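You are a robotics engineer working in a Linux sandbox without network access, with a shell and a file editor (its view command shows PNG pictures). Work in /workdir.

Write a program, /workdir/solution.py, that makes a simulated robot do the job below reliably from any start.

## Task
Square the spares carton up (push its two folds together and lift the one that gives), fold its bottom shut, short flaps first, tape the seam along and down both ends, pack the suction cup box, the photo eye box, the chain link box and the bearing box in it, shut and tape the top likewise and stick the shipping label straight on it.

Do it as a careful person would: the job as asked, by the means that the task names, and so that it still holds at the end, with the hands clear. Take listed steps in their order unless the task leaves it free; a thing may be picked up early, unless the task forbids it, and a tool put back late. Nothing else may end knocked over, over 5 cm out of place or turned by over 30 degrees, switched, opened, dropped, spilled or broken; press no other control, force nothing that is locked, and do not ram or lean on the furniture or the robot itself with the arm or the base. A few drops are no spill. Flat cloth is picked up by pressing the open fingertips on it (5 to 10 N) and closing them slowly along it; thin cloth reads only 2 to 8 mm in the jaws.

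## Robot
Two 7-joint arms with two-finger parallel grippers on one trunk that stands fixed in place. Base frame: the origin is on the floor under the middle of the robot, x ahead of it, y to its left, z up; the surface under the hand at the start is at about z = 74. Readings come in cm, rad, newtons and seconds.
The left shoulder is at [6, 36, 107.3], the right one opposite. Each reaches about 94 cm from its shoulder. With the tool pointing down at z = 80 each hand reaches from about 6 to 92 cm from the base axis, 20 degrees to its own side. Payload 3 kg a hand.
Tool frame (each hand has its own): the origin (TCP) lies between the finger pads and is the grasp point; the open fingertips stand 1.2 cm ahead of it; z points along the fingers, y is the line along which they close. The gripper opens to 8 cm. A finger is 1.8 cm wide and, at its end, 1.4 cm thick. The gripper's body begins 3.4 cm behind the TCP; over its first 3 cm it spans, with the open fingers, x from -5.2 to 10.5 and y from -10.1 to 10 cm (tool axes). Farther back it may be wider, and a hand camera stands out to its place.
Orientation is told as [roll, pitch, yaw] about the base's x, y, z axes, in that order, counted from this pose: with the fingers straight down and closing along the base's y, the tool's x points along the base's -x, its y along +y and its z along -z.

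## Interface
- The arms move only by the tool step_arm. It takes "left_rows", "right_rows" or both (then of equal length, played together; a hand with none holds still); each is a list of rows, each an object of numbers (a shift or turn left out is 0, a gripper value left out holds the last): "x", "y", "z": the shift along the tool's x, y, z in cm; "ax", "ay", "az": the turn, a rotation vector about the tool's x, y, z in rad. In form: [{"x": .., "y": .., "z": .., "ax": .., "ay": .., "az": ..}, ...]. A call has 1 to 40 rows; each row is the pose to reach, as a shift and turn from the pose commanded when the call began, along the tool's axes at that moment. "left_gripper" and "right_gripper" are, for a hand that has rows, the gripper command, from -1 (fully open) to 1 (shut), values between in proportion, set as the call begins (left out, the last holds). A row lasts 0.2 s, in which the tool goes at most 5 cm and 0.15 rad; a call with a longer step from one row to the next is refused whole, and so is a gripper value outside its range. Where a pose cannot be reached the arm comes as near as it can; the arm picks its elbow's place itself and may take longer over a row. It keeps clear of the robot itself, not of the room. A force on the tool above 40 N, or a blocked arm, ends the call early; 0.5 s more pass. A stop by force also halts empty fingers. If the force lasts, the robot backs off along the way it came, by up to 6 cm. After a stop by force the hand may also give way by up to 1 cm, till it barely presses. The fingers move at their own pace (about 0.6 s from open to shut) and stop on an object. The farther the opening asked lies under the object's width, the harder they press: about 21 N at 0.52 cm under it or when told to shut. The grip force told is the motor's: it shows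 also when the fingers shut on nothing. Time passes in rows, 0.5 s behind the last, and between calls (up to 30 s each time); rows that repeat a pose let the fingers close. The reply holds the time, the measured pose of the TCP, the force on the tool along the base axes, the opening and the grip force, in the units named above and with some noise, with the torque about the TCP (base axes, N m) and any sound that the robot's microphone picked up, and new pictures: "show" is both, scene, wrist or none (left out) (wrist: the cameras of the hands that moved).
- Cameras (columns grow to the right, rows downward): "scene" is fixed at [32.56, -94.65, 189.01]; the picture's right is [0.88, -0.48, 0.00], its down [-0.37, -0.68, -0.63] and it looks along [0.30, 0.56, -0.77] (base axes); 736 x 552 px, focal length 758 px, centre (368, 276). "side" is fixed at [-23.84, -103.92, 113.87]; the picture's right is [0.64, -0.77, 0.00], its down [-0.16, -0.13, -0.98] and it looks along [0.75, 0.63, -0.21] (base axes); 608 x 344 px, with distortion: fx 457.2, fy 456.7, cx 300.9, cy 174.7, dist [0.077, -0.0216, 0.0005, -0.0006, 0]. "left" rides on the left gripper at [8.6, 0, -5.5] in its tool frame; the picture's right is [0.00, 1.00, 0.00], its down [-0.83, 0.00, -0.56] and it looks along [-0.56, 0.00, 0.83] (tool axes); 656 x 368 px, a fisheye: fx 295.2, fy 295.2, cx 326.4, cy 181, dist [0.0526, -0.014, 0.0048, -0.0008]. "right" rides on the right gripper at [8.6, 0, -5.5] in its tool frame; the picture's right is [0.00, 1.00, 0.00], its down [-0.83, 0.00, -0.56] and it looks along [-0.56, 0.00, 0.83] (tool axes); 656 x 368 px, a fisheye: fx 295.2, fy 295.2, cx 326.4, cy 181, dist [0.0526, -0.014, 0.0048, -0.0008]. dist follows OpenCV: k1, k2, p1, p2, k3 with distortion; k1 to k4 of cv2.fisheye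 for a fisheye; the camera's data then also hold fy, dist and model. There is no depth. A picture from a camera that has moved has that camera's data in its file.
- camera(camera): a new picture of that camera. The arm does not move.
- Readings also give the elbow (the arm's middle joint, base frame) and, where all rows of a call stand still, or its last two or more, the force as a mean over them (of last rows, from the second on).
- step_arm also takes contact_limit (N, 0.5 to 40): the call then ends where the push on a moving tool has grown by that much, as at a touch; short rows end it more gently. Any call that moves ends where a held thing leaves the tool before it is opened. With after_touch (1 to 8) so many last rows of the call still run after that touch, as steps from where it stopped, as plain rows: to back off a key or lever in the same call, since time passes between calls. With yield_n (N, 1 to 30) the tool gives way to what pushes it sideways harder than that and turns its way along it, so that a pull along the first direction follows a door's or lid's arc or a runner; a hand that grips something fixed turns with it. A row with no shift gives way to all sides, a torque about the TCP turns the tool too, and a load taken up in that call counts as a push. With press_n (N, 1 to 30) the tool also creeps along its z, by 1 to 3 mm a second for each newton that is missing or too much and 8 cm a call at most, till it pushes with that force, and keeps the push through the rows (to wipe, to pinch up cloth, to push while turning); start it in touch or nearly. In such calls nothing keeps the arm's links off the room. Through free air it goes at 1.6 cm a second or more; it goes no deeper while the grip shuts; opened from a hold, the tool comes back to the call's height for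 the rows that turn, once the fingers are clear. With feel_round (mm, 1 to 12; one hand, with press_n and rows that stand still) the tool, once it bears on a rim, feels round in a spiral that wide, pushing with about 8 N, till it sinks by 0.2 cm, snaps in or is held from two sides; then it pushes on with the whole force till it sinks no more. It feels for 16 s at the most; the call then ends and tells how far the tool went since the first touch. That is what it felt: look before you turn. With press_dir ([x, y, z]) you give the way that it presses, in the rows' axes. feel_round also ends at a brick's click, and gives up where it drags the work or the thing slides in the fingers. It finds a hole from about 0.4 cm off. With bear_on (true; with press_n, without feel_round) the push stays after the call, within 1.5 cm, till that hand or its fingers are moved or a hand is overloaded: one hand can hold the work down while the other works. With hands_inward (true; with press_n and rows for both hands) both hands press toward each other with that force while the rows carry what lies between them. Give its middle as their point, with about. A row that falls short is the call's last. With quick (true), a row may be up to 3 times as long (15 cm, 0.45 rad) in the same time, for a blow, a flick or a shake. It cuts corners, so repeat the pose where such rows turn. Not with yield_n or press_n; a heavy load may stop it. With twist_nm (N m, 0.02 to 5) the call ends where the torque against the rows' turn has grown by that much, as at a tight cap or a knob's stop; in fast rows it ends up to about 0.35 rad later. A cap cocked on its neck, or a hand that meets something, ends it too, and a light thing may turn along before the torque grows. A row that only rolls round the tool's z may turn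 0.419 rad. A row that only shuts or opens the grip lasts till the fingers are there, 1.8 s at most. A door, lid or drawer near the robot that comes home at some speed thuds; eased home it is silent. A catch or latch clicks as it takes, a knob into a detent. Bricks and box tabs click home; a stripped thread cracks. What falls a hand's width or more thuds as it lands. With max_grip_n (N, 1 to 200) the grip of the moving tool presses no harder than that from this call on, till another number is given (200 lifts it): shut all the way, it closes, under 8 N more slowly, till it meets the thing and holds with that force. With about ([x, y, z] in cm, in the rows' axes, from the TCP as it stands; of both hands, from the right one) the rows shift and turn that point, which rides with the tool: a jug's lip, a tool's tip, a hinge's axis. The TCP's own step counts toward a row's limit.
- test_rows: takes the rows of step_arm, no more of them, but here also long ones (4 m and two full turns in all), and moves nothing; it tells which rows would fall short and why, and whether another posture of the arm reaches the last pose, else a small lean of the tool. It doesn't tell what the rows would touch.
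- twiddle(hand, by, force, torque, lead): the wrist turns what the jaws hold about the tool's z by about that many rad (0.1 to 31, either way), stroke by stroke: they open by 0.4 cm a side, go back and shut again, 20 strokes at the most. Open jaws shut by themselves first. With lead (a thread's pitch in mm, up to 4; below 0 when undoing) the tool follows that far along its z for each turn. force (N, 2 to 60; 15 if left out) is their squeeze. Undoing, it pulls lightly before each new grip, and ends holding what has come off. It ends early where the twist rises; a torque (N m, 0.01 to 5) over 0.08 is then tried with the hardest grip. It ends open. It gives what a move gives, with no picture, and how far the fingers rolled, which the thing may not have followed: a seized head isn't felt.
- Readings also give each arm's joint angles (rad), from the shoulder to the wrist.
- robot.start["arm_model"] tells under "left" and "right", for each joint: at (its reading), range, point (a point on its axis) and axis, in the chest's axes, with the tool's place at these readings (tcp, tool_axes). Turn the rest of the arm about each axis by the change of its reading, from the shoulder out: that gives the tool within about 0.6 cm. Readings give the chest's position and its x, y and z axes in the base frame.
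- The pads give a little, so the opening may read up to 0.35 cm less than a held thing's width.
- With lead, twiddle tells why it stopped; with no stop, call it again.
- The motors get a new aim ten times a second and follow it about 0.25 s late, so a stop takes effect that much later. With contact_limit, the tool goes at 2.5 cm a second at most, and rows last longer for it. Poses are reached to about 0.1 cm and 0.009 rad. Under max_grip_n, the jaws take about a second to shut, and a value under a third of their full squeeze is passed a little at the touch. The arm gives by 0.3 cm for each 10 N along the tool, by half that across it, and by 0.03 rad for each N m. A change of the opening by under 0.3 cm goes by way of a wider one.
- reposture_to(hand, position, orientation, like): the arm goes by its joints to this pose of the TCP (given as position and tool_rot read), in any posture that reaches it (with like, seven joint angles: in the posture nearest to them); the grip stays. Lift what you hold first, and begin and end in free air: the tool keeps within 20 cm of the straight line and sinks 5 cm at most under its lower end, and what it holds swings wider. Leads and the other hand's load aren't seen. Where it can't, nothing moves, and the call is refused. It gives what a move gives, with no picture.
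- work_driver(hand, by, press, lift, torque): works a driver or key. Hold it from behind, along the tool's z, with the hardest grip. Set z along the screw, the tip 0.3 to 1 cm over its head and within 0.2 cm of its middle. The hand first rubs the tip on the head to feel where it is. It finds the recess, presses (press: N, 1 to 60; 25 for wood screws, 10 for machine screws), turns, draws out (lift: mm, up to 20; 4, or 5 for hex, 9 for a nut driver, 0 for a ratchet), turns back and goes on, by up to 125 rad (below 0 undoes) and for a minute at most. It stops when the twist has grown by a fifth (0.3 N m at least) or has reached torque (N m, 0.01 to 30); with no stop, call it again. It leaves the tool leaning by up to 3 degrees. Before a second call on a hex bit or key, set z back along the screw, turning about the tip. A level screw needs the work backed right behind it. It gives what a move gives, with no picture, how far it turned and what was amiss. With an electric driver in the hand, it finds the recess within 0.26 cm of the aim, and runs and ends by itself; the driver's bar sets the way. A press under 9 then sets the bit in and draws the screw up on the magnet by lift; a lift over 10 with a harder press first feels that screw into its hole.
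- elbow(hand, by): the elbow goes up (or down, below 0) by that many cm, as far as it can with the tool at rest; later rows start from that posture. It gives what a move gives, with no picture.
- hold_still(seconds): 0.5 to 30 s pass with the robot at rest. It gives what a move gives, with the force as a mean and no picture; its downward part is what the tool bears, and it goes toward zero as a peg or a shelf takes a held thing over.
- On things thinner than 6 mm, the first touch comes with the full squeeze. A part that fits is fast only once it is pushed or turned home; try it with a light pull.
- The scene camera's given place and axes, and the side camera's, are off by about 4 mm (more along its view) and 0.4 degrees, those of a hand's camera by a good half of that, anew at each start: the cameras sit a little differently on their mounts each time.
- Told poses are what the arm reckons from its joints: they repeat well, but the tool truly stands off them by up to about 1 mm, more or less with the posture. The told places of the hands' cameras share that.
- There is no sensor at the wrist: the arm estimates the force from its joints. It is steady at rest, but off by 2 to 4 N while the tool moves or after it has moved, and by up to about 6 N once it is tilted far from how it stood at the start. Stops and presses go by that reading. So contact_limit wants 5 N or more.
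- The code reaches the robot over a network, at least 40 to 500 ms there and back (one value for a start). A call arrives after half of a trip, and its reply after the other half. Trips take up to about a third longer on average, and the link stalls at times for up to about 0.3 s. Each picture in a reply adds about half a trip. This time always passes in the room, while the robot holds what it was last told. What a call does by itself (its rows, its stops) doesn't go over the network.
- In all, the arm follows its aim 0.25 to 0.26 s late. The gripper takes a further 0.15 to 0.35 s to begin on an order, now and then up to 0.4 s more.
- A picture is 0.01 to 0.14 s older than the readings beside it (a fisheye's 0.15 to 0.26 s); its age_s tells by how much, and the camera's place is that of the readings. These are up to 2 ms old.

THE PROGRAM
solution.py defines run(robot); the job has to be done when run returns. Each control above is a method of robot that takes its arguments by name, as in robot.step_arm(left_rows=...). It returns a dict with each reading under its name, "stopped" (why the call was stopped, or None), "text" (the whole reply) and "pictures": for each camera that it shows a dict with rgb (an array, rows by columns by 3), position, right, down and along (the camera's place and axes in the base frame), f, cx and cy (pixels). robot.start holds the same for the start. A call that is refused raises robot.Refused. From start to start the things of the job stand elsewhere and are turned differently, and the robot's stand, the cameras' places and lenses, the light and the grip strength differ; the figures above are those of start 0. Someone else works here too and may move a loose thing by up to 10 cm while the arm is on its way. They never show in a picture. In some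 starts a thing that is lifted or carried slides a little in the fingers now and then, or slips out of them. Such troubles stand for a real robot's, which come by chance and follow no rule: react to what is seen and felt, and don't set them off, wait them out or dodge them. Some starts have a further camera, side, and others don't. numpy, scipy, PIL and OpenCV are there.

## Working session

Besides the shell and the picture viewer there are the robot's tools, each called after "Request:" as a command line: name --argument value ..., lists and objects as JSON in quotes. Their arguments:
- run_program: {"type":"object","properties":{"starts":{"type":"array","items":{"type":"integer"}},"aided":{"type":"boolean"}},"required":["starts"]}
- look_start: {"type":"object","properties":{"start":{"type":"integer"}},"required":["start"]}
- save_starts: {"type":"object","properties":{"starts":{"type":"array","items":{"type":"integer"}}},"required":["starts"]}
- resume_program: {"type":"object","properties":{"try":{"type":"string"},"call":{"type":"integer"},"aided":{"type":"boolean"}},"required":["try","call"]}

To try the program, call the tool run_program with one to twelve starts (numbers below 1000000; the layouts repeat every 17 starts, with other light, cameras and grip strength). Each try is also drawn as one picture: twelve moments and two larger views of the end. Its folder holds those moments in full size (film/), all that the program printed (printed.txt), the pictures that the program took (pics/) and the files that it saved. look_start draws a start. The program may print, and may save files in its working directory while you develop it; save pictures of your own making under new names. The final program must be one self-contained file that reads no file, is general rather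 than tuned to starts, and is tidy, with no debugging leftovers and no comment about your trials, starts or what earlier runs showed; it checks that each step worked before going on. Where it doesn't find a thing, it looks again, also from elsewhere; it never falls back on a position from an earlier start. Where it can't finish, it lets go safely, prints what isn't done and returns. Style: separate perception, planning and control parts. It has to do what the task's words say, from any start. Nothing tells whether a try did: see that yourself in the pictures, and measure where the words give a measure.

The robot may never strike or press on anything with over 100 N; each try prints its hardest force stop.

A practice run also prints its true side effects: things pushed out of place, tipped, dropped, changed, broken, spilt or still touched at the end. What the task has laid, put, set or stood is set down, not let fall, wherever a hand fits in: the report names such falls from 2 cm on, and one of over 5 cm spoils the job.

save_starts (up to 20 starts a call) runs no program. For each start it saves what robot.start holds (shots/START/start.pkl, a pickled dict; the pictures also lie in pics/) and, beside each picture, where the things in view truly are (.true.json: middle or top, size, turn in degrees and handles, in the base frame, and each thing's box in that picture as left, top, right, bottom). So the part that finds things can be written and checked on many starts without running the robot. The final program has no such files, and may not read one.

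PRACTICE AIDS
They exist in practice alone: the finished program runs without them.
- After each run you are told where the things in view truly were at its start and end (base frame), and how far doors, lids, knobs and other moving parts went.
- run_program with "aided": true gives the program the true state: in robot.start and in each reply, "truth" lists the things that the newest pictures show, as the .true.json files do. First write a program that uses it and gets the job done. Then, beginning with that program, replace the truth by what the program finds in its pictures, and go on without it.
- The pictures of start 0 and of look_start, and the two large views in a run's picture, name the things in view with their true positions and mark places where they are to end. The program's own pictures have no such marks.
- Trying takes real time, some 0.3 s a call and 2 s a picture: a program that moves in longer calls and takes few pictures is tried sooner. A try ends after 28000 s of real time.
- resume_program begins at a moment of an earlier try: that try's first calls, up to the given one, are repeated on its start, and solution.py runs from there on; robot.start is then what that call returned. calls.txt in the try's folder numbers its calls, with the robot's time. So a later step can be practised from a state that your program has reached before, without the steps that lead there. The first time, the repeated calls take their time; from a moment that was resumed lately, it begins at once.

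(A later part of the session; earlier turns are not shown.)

```bash
cd /workdir; cat src/8_control.py; cat /tmp/base.py
```

```text
# ===================================================================== control

class Arms:
    """Moves the arms, and keeps track of the poses that they were last told."""

    ROW_TIME, ROW_TURN, MOST_ROWS = 0.2, 7.0, 40
    GIVE = np.array([0.015, 0.015, 0.03])   # cm for each newton, along the tool's axes

    def __init__(self, robot):
        self.robot = robot
        self.readings = robot.hold_still(seconds=0.5)
        self.aims = {hand: self.pose(hand) for hand in HANDS}
        self.mountings = {hand: at() for hand in HANDS}     # of the cameras, from their told places
        self.loads = dict.fromkeys(HANDS)                   # balls in the tool's frame
        self.ways_back = []                                 # strokes that undo the last ones

    def pose(self, hand):
        turn = Rotation.from_euler("xyz", self.readings[f"{hand}_tool_rot"]).as_matrix()
        return Pose(np.array(self.readings[f"{hand}_position"], float), turn @ hanging(180))

    def joints(self, hand):
        return np.array(self.readings[f"{hand}_joint angles"])

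    def gap(self, hand):
        return self.readings[f"{hand}_finger_gap"]

    def force(self, hand):
        return np.array(self.readings.get(f"{hand}_mean force", self.readings[f"{hand}_force"]))

    def carried(self, hand):
        balls = hand_balls(self.gap(hand))
        return balls if self.loads[hand] is None else np.vstack([balls, self.loads[hand]])

    def balls(self, hand):
        return arm_balls(hand, self.joints(hand), self.carried(hand))

    def pictures(self, hands):
        self.readings = self.robot.hold_still(seconds=0.5)
        bare = {hand: arm_balls(hand, self.joints(hand), hand_balls(self.gap(hand))) for hand in HANDS}
        return [Picture(self.robot.camera(camera=hand)["pictures"][hand], hand, self.mountings[hand], self.gap(hand), bare[OTHER[hand]])
                for hand in hands]

    def rows_of(self, step):
        """For each hand the poses of a stroke's rows, after the pose where it begins."""
        paths = {hand: [self.aims[hand]] for hand in step.waypoints[0].poses()}
        for waypoint in step.waypoints:
            legs = {hand: (paths[hand][-1], goal) for hand, goal in waypoint.poses().items()}
            rows = max(max(start.distance(goal) / (step.speed * self.ROW_TIME), start.angle(goal) / self.ROW_TURN)
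                       for start, goal in legs.values())
            for hand, (start, goal) in legs.items():
                paths[hand] += [start.toward(goal, share) for share in shares(rows)]
        return {hand: path + path[-1:] * round(step.dwell / self.ROW_TIME) for hand, path in paths.items()}

    def play(self, step):
        """Plays a stroke; raises Trouble where it is cut short."""
        paths = self.rows_of(step)
        gap_before = min(WIDE_OPEN, max(map(self.gap, paths)))
        for first in range(1, max(map(len, paths.values())), self.MOST_ROWS):
            if stopped := self.send({hand: path[first:first + self.MOST_ROWS] for hand, path in paths.items()}, step):
                break
        self.remember(step, paths, gap_before)
        self.check(stopped)
        for hand, path in paths.items():
            if step.holds is not None and not max(step.holds - 0.5, step.holds / 2) <= self.gap(hand) <= step.holds + 0.4:
                self.emptied(hand)
                raise Trouble(f"the {hand} hand does not hold what it should")
            if step.press is not None and self.pose(hand).distance(path[-1]) > 1.8:
                raise Trouble(f"the {hand} hand did not meet what it was to press on")

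    def check(self, stopped):
        for hand in HANDS:
            if f"({hand} hand): the held thing left" in str(stopped):
                self.emptied(hand)
        if stopped:
            raise Trouble(stopped)

    def emptied(self, hand):
        self.loads[hand], self.ways_back = None, []

    def remember(self, step, paths, gap_before):
        """Keeps the way back from as far as a stroke got; there is none past a press or a release."""
        if step.gap or step.press is not None:
            for hand in paths:
                self.emptied(hand)
            return
        rows = [Waypoint(**dict(zip(paths, poses))) for poses in zip(*paths.values())]
        misses = [sum(self.pose(hand).distance(pose) + self.pose(hand).angle(pose) / 5 for hand, pose in row.poses().items()) for row in rows]
        opening = {} if step.gap is None else {"gap": gap_before, "dwell": 0.6}
        self.ways_back.append(stroke(*rows[max(np.argmin(misses) - 1, 0)::-1], speed=min(step.speed, 5), **opening))

    def retrace(self):
        """Undoes the last strokes, so that what was picked up is set down where it was."""
        try:
            for step in self.ways_back[::-1]:
                self.play(step)
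        finally:
            self.ways_back = []

    def send(self, paths, step):
        """Gives the reason why the rows were cut short, if they were."""
        orders = {} if step.limit is None else {"contact_limit": step.limit}
        for hand, path in paths.items():
            aim = self.aims[hand]
            pressed = np.zeros(3) if step.press is None else unit(step.press) @ aim.R
            rows = [np.r_[pose.p - pressed * (pose.p @ pressed), Rotation.from_matrix(pose.R).as_rotvec()]
                    for pose in (aim.inverse() @ pose for pose in path)]
            orders[f"{hand}_rows"] = [dict(zip(("x", "y", "z", "ax", "ay", "az"), row.tolist())) for row in rows]
            if step.gap is not None:
                orders[f"{hand}_gripper"] = float(1 - 2 * step.gap / WIDE_OPEN)
            if step.press is not None:
                orders.update(press_n=float(norm(step.press)), press_dir=pressed.tolist(), bear_on=step.bear_on)
        self.readings = self.robot.step_arm(**orders)
        stopped = self.readings["stopped"] or next((key for key in self.readings if "out of reach" in key), None)
        for hand, path in paths.items():
            self.aims[hand] = self.likely_aim(hand, path[-1]) if stopped or step.press is not None else path[-1]
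        return stopped

    def likely_aim(self, hand, asked):
        """After a stop or a press, the robot aims where it stands but for what it gives under the push."""
        pose = self.pose(hand)
        return Pose(pose.to_base(-self.GIVE * (self.force(hand) @ pose.R)), asked.R if pose.angle(asked) < 1.5 else pose.R)

    def feel(self, waypoints, direction, push):
        """Goes through the right hand's waypoints till it is pushed that hard; gives the number of the last one."""
        for number, waypoint in enumerate(waypoints):
            self.play(stroke(waypoint, speed=3, dwell=0.4))
            if number < 2:
                free = self.force(RIGHT)
            elif (self.force(RIGHT) - free) @ direction >= push:
                return number
        raise Trouble("nothing is felt where the carton should be")

    def travel(self, hand, pose, posture, obstacles):
        """Takes an arm by its joints to a pose; tells whether it found a way."""
        if self.aims[hand].distance(pose) < 3 and np.abs(self.joints(hand) - posture).max() < 0.35:
            self.play(stroke(Waypoint(**{hand: pose})))
            return True
        if distance_between(arm_balls(hand, posture, self.carried(hand)), self.balls(OTHER[hand])) < 1:
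            return False
        way = joint_way(hand, self.joints(hand), posture, self.carried(hand), obstacles, self.balls(OTHER[hand]))
        if way is None:
            return False
        stops = [mix(first, second, share) for first, second in zip(way, way[1:]) for share in shares(np.abs(second - first).max() / 0.9)]
        for joints in stops[:-1]:
            self.reposture(hand, forward(hand, joints)[0], joints)
        self.reposture(hand, pose, posture)
        return True

    def reposture(self, hand, pose, joints):
        """Where the robot refuses to go by its joints, the tool takes the same way in rows."""
        turn = Rotation.from_matrix(pose.R @ hanging(180)).as_euler("xyz")
        if any(hand in step.waypoints[0].poses() for step in self.ways_back):
            self.ways_back = []
        try:
            self.readings = self.robot.reposture_to(hand=hand, position=pose.p.tolist(), orientation=turn.tolist(), like=joints.tolist())
        except self.robot.Refused:
            way = [forward(hand, mix(self.joints(hand), joints, share))[0] for share in shares(6)[:-1]] + [pose]
            self.play(stroke(*(Waypoint(**{hand: passed}) for passed in way)))
        else:
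            self.aims[hand] = self.likely_aim(hand, pose) if self.readings["stopped"] else pose
            self.check(self.readings["stopped"])

    def lower_elbow(self, hand, by):
        self.readings, self.ways_back = self.robot.elbow(hand=hand, by=-by), []
exec(open('/workdir/dev/plan17.py').read().split("if __name__")[0])
np.set_printoptions(precision=2,suppress=True,linewidth=170)
def postures_along(hand, first, poses, last):
    stages = [stage for stage in (postures(hand, pose)[::2] for pose in poses) if len(stage)]
    ways, costs = first[None, None], np.zeros(1)
    for stage in stages + [last[None]]:
        options = costs[:, None] + cdist(ways[:, -1], stage, "sqeuclidean") - np.minimum(joint_room(stage), 0.4)
        ways, costs = np.hstack([ways[options.argmin(0)], stage[:, None]]), options.min(0)
    return ways[0, 1:-1]
ROLL=GUN_GRIP.inverse()@at(*Gun.ROLL)
def swing(a,b):
    a,b=a@ROLL,b@ROLL
    return [Pose(np.r_[m.p[:2],mix(a.p[2],BENCH_Z+12,s)],m.R)@ROLL.inverse() for s in shares(6) for m in [a.toward(b,s)]]
def show(w,Q):
    load=np.vstack([hand_balls(2.3),balls_of(Gun(GUN_GRIP.inverse()).blocks())+(0,0,0,1.5)])
    for a,q in zip([Q[0]]+list(Q),Q):
        B=[arm_balls(RIGHT,mix(a,q,s),load) for s in (.25,.5,.75,1)]
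        print('  ',q,(forward(RIGHT,q)[0]@ROLL).p.round(),f'step {np.abs(q-a).max():.2f} room {joint_room(q):.2f}',*(f'{min(clearance(b,o) for b in B):.1f}' for o in ([w.bench.block()],w.carton.blocks(),[BACKDROP])))
```

```bash
cd /workdir; cat src/6_routines.py
```

```text
# ================================================== planning: how the hands move

class Waypoint(NamedTuple):
    left: Pose = None
    right: Pose = None
    load: object = None         # the thing that the hands move, as it then stands

    def poses(self):
        return {hand: pose for hand, pose in zip(HANDS, self) if pose is not None}


class Stroke(NamedTuple):
    """A routine is a list of strokes. Its first one is in free air, with the work in view."""
    waypoints: tuple
    speed: float = 12.0         # cm/s
    gap: float = None           # of the fingers, set as the stroke begins
    dwell: float = 0.0          # seconds of rest at its end
    limit: float = None         # push that tells of an unplanned touch
    holds: float = None         # thickness that has to be between the fingers afterwards
    press: np.ndarray = None    # force that takes the place of the waypoints' position along it
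    bear_on: bool = False       # whether that force stays after the stroke


def stroke(*waypoints, **how):
    return Stroke(waypoints, **how)


def pinch(waypoint, thickness=None):
    return stroke(waypoint, gap=0.0, dwell=0.8, holds=thickness)


def hold_down(waypoint, push):
    return stroke(waypoint, press=-push * UP, dwell=1.4, bear_on=True)


TOUCH = 12.0
END_OF = {LEFT: LEFT_FLAP, RIGHT: RIGHT_FLAP}
MID_TIP, CAMERA_TIP, BACK_TIP = (np.array([x, 0, TIP]) for x in (0, TIP_SIDE, -TIP_SIDE))


def touching(frame, point, axes, fingertip):
    """The tool with these axes and a point of its fingertips at a point, both told in a frame."""
    return frame @ at(*point, axes) @ at(*-fingertip)


def pushing(carton, which, angle, lever, axes, fingertip=MID_TIP, aside=0.0, onto_face=1.0):
    """The tool with a fingertip on the outer face of a flap; its axes are told in the wall's frame."""
    axes = ry(angle) @ axes
    stand_off = BOARD + onto_face * np.abs(axes[0, :2]) @ (TIP_SIDE, FINGER / 2)
    return touching(carton.flap(which, angle), (stand_off, aside, lever), axes, fingertip)


def gliding(carton, spot, count=8):
    """The carton on its way to a spot, just over the bench."""
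    return [carton.toward(spot, share).moved(up=0.7) for share in np.linspace(0, 1, count)]


def dragging(carton, spot, turn_by=1.0):
    """Slides the flat carton under the fingertips; it has turned at that share of the way."""
    def on_top(flat, up=0.0):
        height = flat.wall(BACK_FLAP).p[2] + BOARD + TIP + up
        return Waypoint(right=at(*flat.pose.p[:2], height, hanging(flat.pose.yaw - 90)), load=flat)

    def between(step):
        turned = carton.pose.toward(spot.pose, min(1.0, step / steps / turn_by))
        return replace(spot, pose=Pose(mix(carton.pose.p, spot.pose.p, step / steps), turned.R) @ at(y=sway * (step % 2)))

    steps = 14
    sway = max(0, 0.9 * carton.pose.angle(spot.pose) - carton.pose.distance(spot.pose)) / steps     # it turns only while it slides
    return [stroke(on_top(carton, 16), gap=WIDE_OPEN),
            stroke(on_top(carton, 1)),
            stroke(on_top(between(0)), press=-12 * UP, dwell=1.6),
            stroke(*(on_top(between(step + 1)) for step in range(steps)), speed=3.5, press=-12 * UP),
            stroke(on_top(spot, 14))]


def opening(carton):
    """Pushes the folds of the flat carton together and lifts the right one."""
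    ground = at(*carton.wall(FRONT_FLAP).p[:2], BENCH_Z, rz(carton.pose.yaw))

    def left(y, z, tilt=6.0):
        return touching(ground, (0, y, z), hanging(90, -tilt), BACK_TIP)

    def right(y, z):
        return touching(ground, (0, y, z), hanging(-90), BACK_TIP)

    def under_fold(skew, slack, below):
        return right(-10.8 - 2 * HALF_WIDTH * cos(skew) - slack, 2 * HALF_WIDTH * sin(skew) - below)

    def raising(share):
        return Waypoint(left(11.5, 0.3 + 1.5 * share, 6 + 22 * min(1, 1.2 * share)),
                        under_fold(mix(26, 82, share), min(0.3, 1.5 * share), 0.35 + 1.8 * share))

    inward = ground.R[:, 1]
    return [stroke(Waypoint(left(12.3, 16), right(-27.2, 16)), gap=2.8),
            stroke(Waypoint(left(12.3, 2), right(-27.2, 2))),
            stroke(Waypoint(left(12.3, 0.3), right(-27.2, 0.25)), limit=TOUCH),
            stroke(Waypoint(left(11.5, 0.3), right(-26.5, 0.25)), speed=4),
            stroke(Waypoint(right=right(-25.4, 0.25)), press=10 * inward, dwell=1.6),
            stroke(Waypoint(right=right(-25.0, 0.25)), press=26 * inward, dwell=0.8),
            stroke(Waypoint(right=right(-25.0, 2.75)), press=26 * inward, speed=1.0),
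            stroke(Waypoint(right=right(-24.3, 6.25)), press=10 * inward, speed=1.25),
            stroke(*(raising(share) for share in shares(24)), dwell=1.0),
            stroke(*(Waypoint(right=under_fold(mix(82, 36, share), 0.3 + share, 2.15 - share)) for share in shares(12))),
            stroke(Waypoint(left(15, 20, 10), right(-28.5, 20)))]


def standing_up(carton, spot):
    """Takes the opened carton by its back flap and sets it on its far flaps."""
    def by_flap(tube, tilt, back=0.0, up=0.0):
        tool = tube.flap(BACK_FLAP, 0) @ at(0, -6, 6.2 + back, ry(max(0, 20 - tilt)) @ hanging(90, 35))
        return Waypoint(right=tool.raised(up), load=tube)

    def rising(share):
        tube, tilt = carton.toward(spot, share), mix(first, 90, share)
        lowest = (HALF_WIDTH * sin(tube.skew) + 2 * BOARD) * cos(tilt) + (LONG_CREASE + FLAP) * sin(tilt)
        return by_flap(tube.moved(up=BENCH_Z + lowest + 1.0 - tube.pose.p[2]), tilt)

    first = 0 if carton.lies else 90
    return [stroke(by_flap(carton, first - 18, back=3, up=14), gap=3.2),
            stroke(by_flap(carton, first, back=4)),
            stroke(by_flap(carton, first), limit=TOUCH),
            pinch(by_flap(carton, first), 2 * BOARD),
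            stroke(*(rising(share) for share in shares(18)), holds=2 * BOARD),
            stroke(by_flap(spot, 90), speed=2),
            stroke(by_flap(spot, 90), gap=1.2, dwell=0.4),
            stroke(by_flap(spot, 90, up=4), speed=6)]


def by_short_flaps(carton, up=0.0, splay=None):
    def tool(which):
        angle = carton.flaps[which] if splay is None else -splay
        return (carton.flap(which, angle) @ at(0, 0, 6, ry(max(0, angle + 5)) @ hanging(-90))).raised(up)

    return Waypoint(tool(LEFT_FLAP), tool(RIGHT_FLAP), carton)


def carrying_by_flaps(carton, spot, overbend=None, splay=5.0):
    """Takes the open carton to a spot; walls that are bent over on the way spring back to square."""
    def carried(start, end, count):
        return (by_short_flaps(tube, splay=5) for tube in gliding(start, end, count))

    if overbend is None:
        way = [stroke(*carried(carton, spot, 14))]
    else:
        bent = replace(spot.moved(yaw=(90 - overbend) / 3), skew=overbend)
        way = [stroke(*carried(carton, bent, 24), dwell=2.0), stroke(*carried(bent, spot, 9))]
    return [stroke(by_short_flaps(carton, 11), gap=np.interp(carton.skew, (25, 60), (2.0, 4.0))),
            stroke(by_short_flaps(carton, 3.2)),
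            stroke(by_short_flaps(carton), limit=TOUCH),
            pinch(by_short_flaps(carton), 2 * BOARD),
            *way,
            stroke(by_short_flaps(spot, splay=5), speed=2, holds=2 * BOARD),
            stroke(by_short_flaps(spot, splay=splay), by_short_flaps(spot, splay=5), speed=2),
            stroke(by_short_flaps(spot, splay=5), gap=3.2, dwell=0.4),
            stroke(by_short_flaps(spot, 5, splay=5), speed=8)]


def by_ends(carton, slack, tilt=16.0, height=3.0):
    """Both hands with their fingertips at the end walls."""
    fingertip = np.array([TIP_SIDE * np.clip((tilt - 90) / 4, -1, 1), 0, TIP])
    point = (BOARD + slack, 0, height - TIP_SIDE - fingertip[0])
    return Waypoint(*(touching(carton.wall(END_OF[hand]), point, hanging(0, -tilt), fingertip) for hand in HANDS), carton)


SQUEEZED = -0.32


def carrying_by_ends(carton, spot):
    return [stroke(by_ends(carton, 1.5, 6, 17), gap=WIDE_OPEN),
            stroke(by_ends(carton, 1.5), limit=TOUCH),
            stroke(by_ends(carton, SQUEEZED), speed=2),
            stroke(*(by_ends(tube, SQUEEZED) for tube in gliding(carton, spot, 14))),
            stroke(by_ends(spot, SQUEEZED), by_ends(spot, 2), speed=2.5),
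            stroke(by_ends(spot, 3, height=16))]


def turning_over(carton, spot):
    """Rolls the carton between both hands about its long axis."""
    axis = at(0, 0, 1.0)
    aloft = Pose(np.array([spot.pose.p[0] - 4, spot.pose.p[1] + 1, BENCH_Z + 22]), spot.pose.R)
    rolled, landed = aloft @ at(axes=ry(180)), spot.pose @ at(axes=ry(180)) @ axis

    def held(pose, tilt, slack=SQUEEZED):
        return by_ends(replace(carton, pose=pose @ axis.inverse()), slack, tilt, axis.p[2] + TIP_SIDE)

    start = carton.pose @ axis
    return [stroke(by_ends(carton, 2, 30, 16), gap=WIDE_OPEN),
            stroke(held(start, 40, 1.5), limit=TOUCH),
            stroke(held(start, 40), speed=2),
            stroke(*(held(start.toward(aloft, share), mix(40, 75, share)) for share in shares(12))),
            stroke(*(held(aloft @ at(axes=ry(180 * share)), mix(75, 110, share)) for share in shares(30))),
            stroke(held(rolled.toward(landed, 0.5), 110), held(landed.raised(1), 110), speed=8),
            stroke(held(landed.raised(0.05), 110), speed=1.5),
            stroke(held(landed, 110, 3), speed=3.5),
            stroke(held(landed.raised(22), 110, 6)._replace(load=None))]


def flaring(carton):
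    """Bends the front flap outward, so that the hand's camera finds room over it."""
    def steadying(up=0.0):
        return (carton.flap(BACK_FLAP) @ at(0, 0, 4.7, hanging(90))).raised(up)

    def bending(angle, up=0.0):
        axes = ry(-angle) @ hanging(0, -np.interp(angle, (30, 110), (30, 8)))
        return touching(carton.flap(FRONT_FLAP, -angle), (-BOARD, 0, 6), axes, CAMERA_TIP).raised(up)

    def swing(start, end):
        return (Waypoint(right=bending(mix(start, end, share))) for share in shares(abs(end - start) / 6))

    return [stroke(Waypoint(steadying(12), bending(40, 16))),
            stroke(Waypoint(left=steadying(4.5)), gap=4.0),
            stroke(Waypoint(left=steadying()), limit=TOUCH),
            pinch(Waypoint(left=steadying()), 2 * BOARD),
            stroke(Waypoint(right=bending(-12, 5)), Waypoint(right=bending(-12)), gap=WIDE_OPEN, speed=8),
            stroke(*swing(-12, 128), dwell=2.5),
            stroke(*swing(128, 60), Waypoint(right=bending(60, 18))),
            stroke(Waypoint(left=steadying()), gap=3.0, dwell=0.4),
            stroke(Waypoint(left=steadying(8)))]


def folding_short_flaps(carton):
    """Both at once and well past flat, each by the inner finger of a hand that straddles its wall."""
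    def both(angle, up=0.0):
        share = np.clip((angle + 15) / 143, 0, 1)
        axes = ry(5 * (1 - share ** 2)) @ hanging(-90)
        inner_tip = MID_TIP + (0, (WIDE_OPEN + FINGER) / 2, 0)
        return Waypoint(*(pushing(carton, END_OF[hand], angle, mix(5.5, 3.3, share), axes, inner_tip, aside=-3.2).raised(up)
                          for hand in HANDS))

    first = min(0, carton.flaps[LEFT_FLAP], carton.flaps[RIGHT_FLAP]) - 15
    return [stroke(both(first, 12), gap=WIDE_OPEN),
            stroke(both(first, 3)),
            stroke(both(first), limit=TOUCH),
            stroke(*(both(mix(first, 128, share)) for share in shares(24)), dwell=1.6),
            stroke(both(128, 14))]


def folding_long_flaps(carton):
    """The right hand keeps the short flaps down till the back flap lies on them."""
    def on_edge(which, angle, sink=0.4, up=0.0):
        onto_face = np.interp(angle, (35, 80), (0, 1))
        axes = hanging(0, -np.interp(angle, (0, 50), (12, 30)))
        return pushing(carton, which, angle, FLAP - sink - 0.9 * onto_face, axes, aside=4, onto_face=onto_face) @ at(z=-up)

    def on_face(angle, lever=5.8, up=0.0):
        return pushing(carton, FRONT_FLAP, angle, lever, hanging(0, -np.interp(angle, (-80, 0), (50, 25)))).raised(up)

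    def on_short_flaps(up):
        return touching(carton.pose, (-4.7, 0, SHORT_CREASE + BOARD + up), hanging(180), MID_TIP)

    def edge_fold(hand, which, last):
        first = carton.flaps[which] - 1
        return [stroke(Waypoint(**{hand: on_edge(which, first, 0, 0.8)}), gap=2.0),
                stroke(Waypoint(**{hand: on_edge(which, first)}), speed=1),
                stroke(*(Waypoint(**{hand: on_edge(which, mix(first, last, share))}) for share in shares(24)))]

    if carton.flaps[FRONT_FLAP] > -20:
        front = edge_fold(RIGHT, FRONT_FLAP, 91)
    else:
        below = carton.flaps[FRONT_FLAP] - 21
        front = [stroke(Waypoint(right=on_face(below, 10.5, 10)), Waypoint(right=on_face(below, 10.5))),
                 stroke(Waypoint(right=on_face(below)), speed=5),
                 stroke(*(Waypoint(right=on_face(mix(below, 95, share))) for share in shares(32)))]
    return [stroke(Waypoint(on_edge(BACK_FLAP, carton.flaps[BACK_FLAP], 0, 10), on_short_flaps(17)), gap=WIDE_OPEN),
            stroke(Waypoint(right=on_short_flaps(6))),
            stroke(Waypoint(right=on_short_flaps(-0.3)), speed=5),
            *edge_fold(LEFT, BACK_FLAP, 92),
            stroke(Waypoint(right=on_short_flaps(10)), speed=8),
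            *front,
            stroke(front[-1].waypoints[-1], dwell=6.0),
            stroke(Waypoint(on_edge(BACK_FLAP, 20, 0, 4), on_edge(FRONT_FLAP, 20, 0, 4)), speed=7)]


def on_seam(carton, along, lean, up, across=0.0):
    return Waypoint(left=touching(carton.pose, (across, along, LID + up), hanging(90, -lean), CAMERA_TIP))


def holding_shut(carton):
    """The left hand presses both long flaps down, after bringing the one that stands higher inward."""
    back, front = carton.flaps[BACK_FLAP], carton.flaps[FRONT_FLAP]
    higher = min(back, front, 50)
    across = np.sign(front - back) * np.interp(higher, (35, 50), (2.5, 0))
    edge = FLAP * cos(higher)
    return [stroke(on_seam(carton, 5, 25, 16, across), gap=WIDE_OPEN),
            stroke(on_seam(carton, 5, 25, edge + 1, across)),
            stroke(on_seam(carton, 5, 25, edge - 0.5, across), on_seam(carton, 5, 25, 4.3), on_seam(carton, 5, 25, 0), speed=3),
            hold_down(on_seam(carton, 5, 25, 0), 22)]


GUN_GRIP = at(-7.2, -1.7, 0, hanging(180, -37))     # the tool in the gun's frame
GUN_SAG = at(axes=ry(-4))                           # while it is carried flat
GUN_UPRIGHT = np.array([[0, 0, -1.0], [0, -1, 0], [-1, 0, 0]])


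def gun_way(gun, held):
    """From the gun's place on the bench up into free air."""
    steps = ((0, 1), (4, 4)) if gun.stands else ((0, 2.5), (0, 7), (6, 15))
    places = [gun.pose.raised(up) @ at(-back) for back, up in steps]
    return [Waypoint(right=place @ held @ GUN_SAG, load=Gun(place)) for place in places]


def over_gun(gun, back=3.0, off=17.0):
    return Waypoint(right=gun.pose @ at(-back, 0, off) @ GUN_GRIP)


def taking_gun(gun):
    return [stroke(over_gun(gun), gap=5.2),
            stroke(over_gun(gun, 0, 5)),
            stroke(over_gun(gun, 0, 0), limit=TOUCH),
            pinch(over_gun(gun, 0, 0), Gun.GRIP_WIDTH),
            stroke(*gun_way(gun, GUN_GRIP), speed=10, holds=Gun.GRIP_WIDTH)]


def toppling_gun(gun, way, hand, axes):
    """Tips a gun that stands on its edge onto its side; the fingertips rise with it."""
    def at_roll(ahead, up, back=0.0):
        tip = gun.pose.to_base(Gun.ROLL) + ahead * way + up * UP
        return Waypoint(**{hand: touching(at(), tip, axes, MID_TIP + back * UP)})

    touch = -Gun.HEIGHT - np.abs(way @ axes[:, :2]) @ (TIP_SIDE, FINGER + 0.5)
    return [stroke(at_roll(touch - 2.5, 2.5, 13), gap=1.0),
            stroke(at_roll(touch - 2.5, 2.5), limit=TOUCH),
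            stroke(at_roll(touch, 2.5), at_roll(touch + 3, 4.6), at_roll(touch + 7, 5.2), speed=2.5),
            stroke(at_roll(touch + 7, 5.2, 13))]


def returning_gun(gun, held):
    way, tool = gun_way(gun, held)[::-1], gun.pose @ held
    return [stroke(way[0], holds=Gun.GRIP_WIDTH),
            stroke(*way[1:], speed=10),
            stroke(Waypoint(right=tool), speed=2),
            stroke(Waypoint(right=tool), gap=6.0, dwell=0.6),
            stroke(Waypoint(right=tool.raised(5)), over_gun(gun))]


def relaying_gun(gun, place, facing, follow, laps):
    """Draws the gun up by its butt till it hangs between the fingers, and trails it down at a place, hub up.

    facing is 1 with the camera toward the gun's head, else -1; the hand follows the butt's arc by that share,
    and turns by so many laps more than it has to.
    """
    length = Gun.ROLLER[0] + Gun.ROLLER_RADIUS - Gun.BUTT[0]

    def arc(lying, azimuth, facing, follow):
        butt, ahead = lying.pose.to_base(Gun.BUTT), lying.pose.R[:, 0]
        return [Pose(butt + follow * length * (1 - cos(angle)) * ahead + (length * sin(angle) + Gun.HEIGHT * (cos(angle) - 1)) * UP,
                     hanging(azimuth, facing * angle * 3 / 8)) for angle in range(0, 81, 5)]

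    def through(*poses, **how):
        return stroke(*(Waypoint(right=pose) for pose in poses), **how)

    azimuth, last_facing = gun.pose.heading + 90 * (1 - facing), facing if gun.hub_up else -facing
    turn = wrapped(place.pose.heading + 90 * (1 - last_facing) - azimuth) + 360 * laps
    up, down = arc(gun, azimuth, facing, follow), arc(place, azimuth + turn, last_facing, 1.15)[::-1]
    aloft = [Pose(mix(up[-1].p, down[0].p, share) + 2.5 * UP, hanging(azimuth + turn * share, 30 * mix(facing, last_facing, share)))
             for share in np.linspace(0, 1, 17)]
    return [through(up[0].raised(17), gap=5.2),
            through(up[0].raised(5)),
            through(up[0], limit=TOUCH),
            pinch(Waypoint(right=up[0]), Gun.GRIP_WIDTH),
            through(*up, speed=7, holds=Gun.GRIP_WIDTH),
            through(*aloft, speed=8, holds=Gun.GRIP_WIDTH),
            through(*down, speed=6),
            through(down[-1], gap=5.2, dwell=0.6),
            through(down[-1].raised(17))]


def roller_at(carton, held, along, up, pitch):
    """The gun's roller over the seam, its handle pitched toward the way it goes."""
    gun = carton.pose @ at(0, along, LID + up, rx(-pitch) @ GUN_UPRIGHT) @ at(*-Gun.ROLLER)
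    return Waypoint(right=gun @ held, load=Gun(gun))


def by_label(hand, label, back, up, pitch):
    """The fingers above and below the near end of a label that lies at this pose."""
    axes = ry(pitch - 90) @ hanging(-90 if hand == LEFT else 90)
    return Waypoint(**{hand: label @ at(-back, 0, up, axes)})


def taking_label(hand, label):
    def tool(back, up, pitch):
        return by_label(hand, label.pose, back, up, pitch)

    return [stroke(tool(18, 11, 33), gap=2.0),
            stroke(tool(9, 1.2, 33)),
            stroke(tool(5.4, 0.5, 33), tool(5.1, 1.15, 27), speed=2),
            pinch(tool(5.1, 1.15, 27)),
            stroke(tool(6.1, 2.65, 27), tool(10.1, 5.15, 27), speed=2.5),
            stroke(tool(15, 16, 27), speed=6)]


def label_place(carton, hand=LEFT):
    """On the lid beside the seam, turned as that hand lays it."""
    return carton.pose @ at(3.4, 0, LID, rz(-90 if hand == LEFT else 90))


def on_label(hand, place, along, up, lean):
    return Waypoint(**{hand: touching(place, (along, 0, up), hanging(0, -lean), CAMERA_TIP)})


def dab(hand, place, along, lean=15):
    over, near, on = (on_label(hand, place, along, up, lean) for up in (2, 0.3, 0))
    return [stroke(over, near, gap=3.0, speed=6), stroke(on, press=-9 * UP, dwell=1.4), stroke(over)]


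LABEL_PINCH = at(-5, 0, 13, ry(45))     # where the label hangs from the fingers, as seen from its place


def laying_label(hand, place, askew=at()):
    """The other hand pins the label down while the fingers come off its glue."""
    def tool(back, up, pitch):
        return by_label(hand, place @ askew.inverse(), back, up, pitch)

    *pinning, lifting = dab(OTHER[hand], place, 3.4, lean=28)
    return [stroke(tool(5, 13, 35)._replace(**on_label(OTHER[hand], place, 9, 24, 6).poses())),
            stroke(tool(4.4, 8, 40), speed=5),
            stroke(tool(4.4, 5, 45), tool(4.4, 2.3, 47), speed=2.5),
            *pinning,
            stroke(tool(4.6, 2.6, 47), gap=1.2, dwell=0.6),
            stroke(tool(9, 2.8, 47), speed=1.5),
            stroke(tool(12, 12, 47), speed=8),
            lifting,
            stroke(on_label(OTHER[hand], place, 9, 14, 15))]


def dabbing_label(place):
    """Presses the label on, from its middle outward."""
    over = stroke(on_label(RIGHT, place, 0, 14, 15))
    return [over, *(step for along in (0.0, -3.8, 3.8) for step in dab(RIGHT, place, along)), over]


class Grasp(NamedTuple):
    hand: str
    tool: Pose          # in the box's frame
    width: float
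    gap: float

    def on(self, box, up=0.0, held=True):
        load = replace(box, pose=box.pose.raised(up))
        return Waypoint(load=load if held else None, **{self.hand: load.pose @ self.tool})


def taking_box(box, grasp):
    return [stroke(Waypoint(**{grasp.hand: box.pose @ grasp.tool @ at(z=-12)}), gap=grasp.gap),
            stroke(grasp.on(box, 3, held=False)),
            stroke(grasp.on(box, held=False), limit=TOUCH),
            pinch(grasp.on(box), grasp.width),
            stroke(grasp.on(box, 1.5), speed=5, holds=grasp.width)]


def carrying_box(grasp, route):
    return [stroke(*map(grasp.on, route), holds=grasp.width)]


def setting_box(grasp, aloft, descent):
    """Lowers a box from aloft through some places."""
    place = descent[-1]
    return [stroke(grasp.on(descent[0], min(aloft.pose.p[2] - descent[0].pose.p[2], 11.5))),
            stroke(*map(grasp.on, descent), limit=TOUCH),
            stroke(grasp.on(place, held=False), gap=min(WIDE_OPEN, grasp.width + 1.4), dwell=0.6),
            stroke(grasp.on(place, 4, held=False), speed=6),
            stroke(grasp.on(place, max(aloft.pose.p[2] - place.pose.p[2], 12), held=False))]


def sliding_box(box, place, hand, axes, push=7.0, gap=0.0, lead=-0.6):
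    """Draws a box over the bench under a fingertip, which is set down so far ahead of the box's middle."""
    offset = lead * unit(place.pose.p - box.pose.p)
    lowest = MID_TIP + np.r_[np.clip(-8 * axes[2, :2], -1, 1) * (TIP_SIDE, FINGER + gap / 2), 0]

    def on_top(where, up=0.0, back=0.0):
        tool = touching(at(*where.pose.p + offset), (0, 0, box.size[2] / 2 + up), axes, lowest)
        return Waypoint(**{hand: tool @ at(z=-back)})

    return [stroke(on_top(box, 3, back=9), gap=max(gap, 3.0)),
            stroke(on_top(box, 3), on_top(box, 0.6), gap=gap, speed=8),
            stroke(on_top(box), press=-push * UP, dwell=1.4),
            stroke(on_top(place), press=-push * UP, speed=3),
            stroke(on_top(place, 3), on_top(place, 3, back=9))]
```

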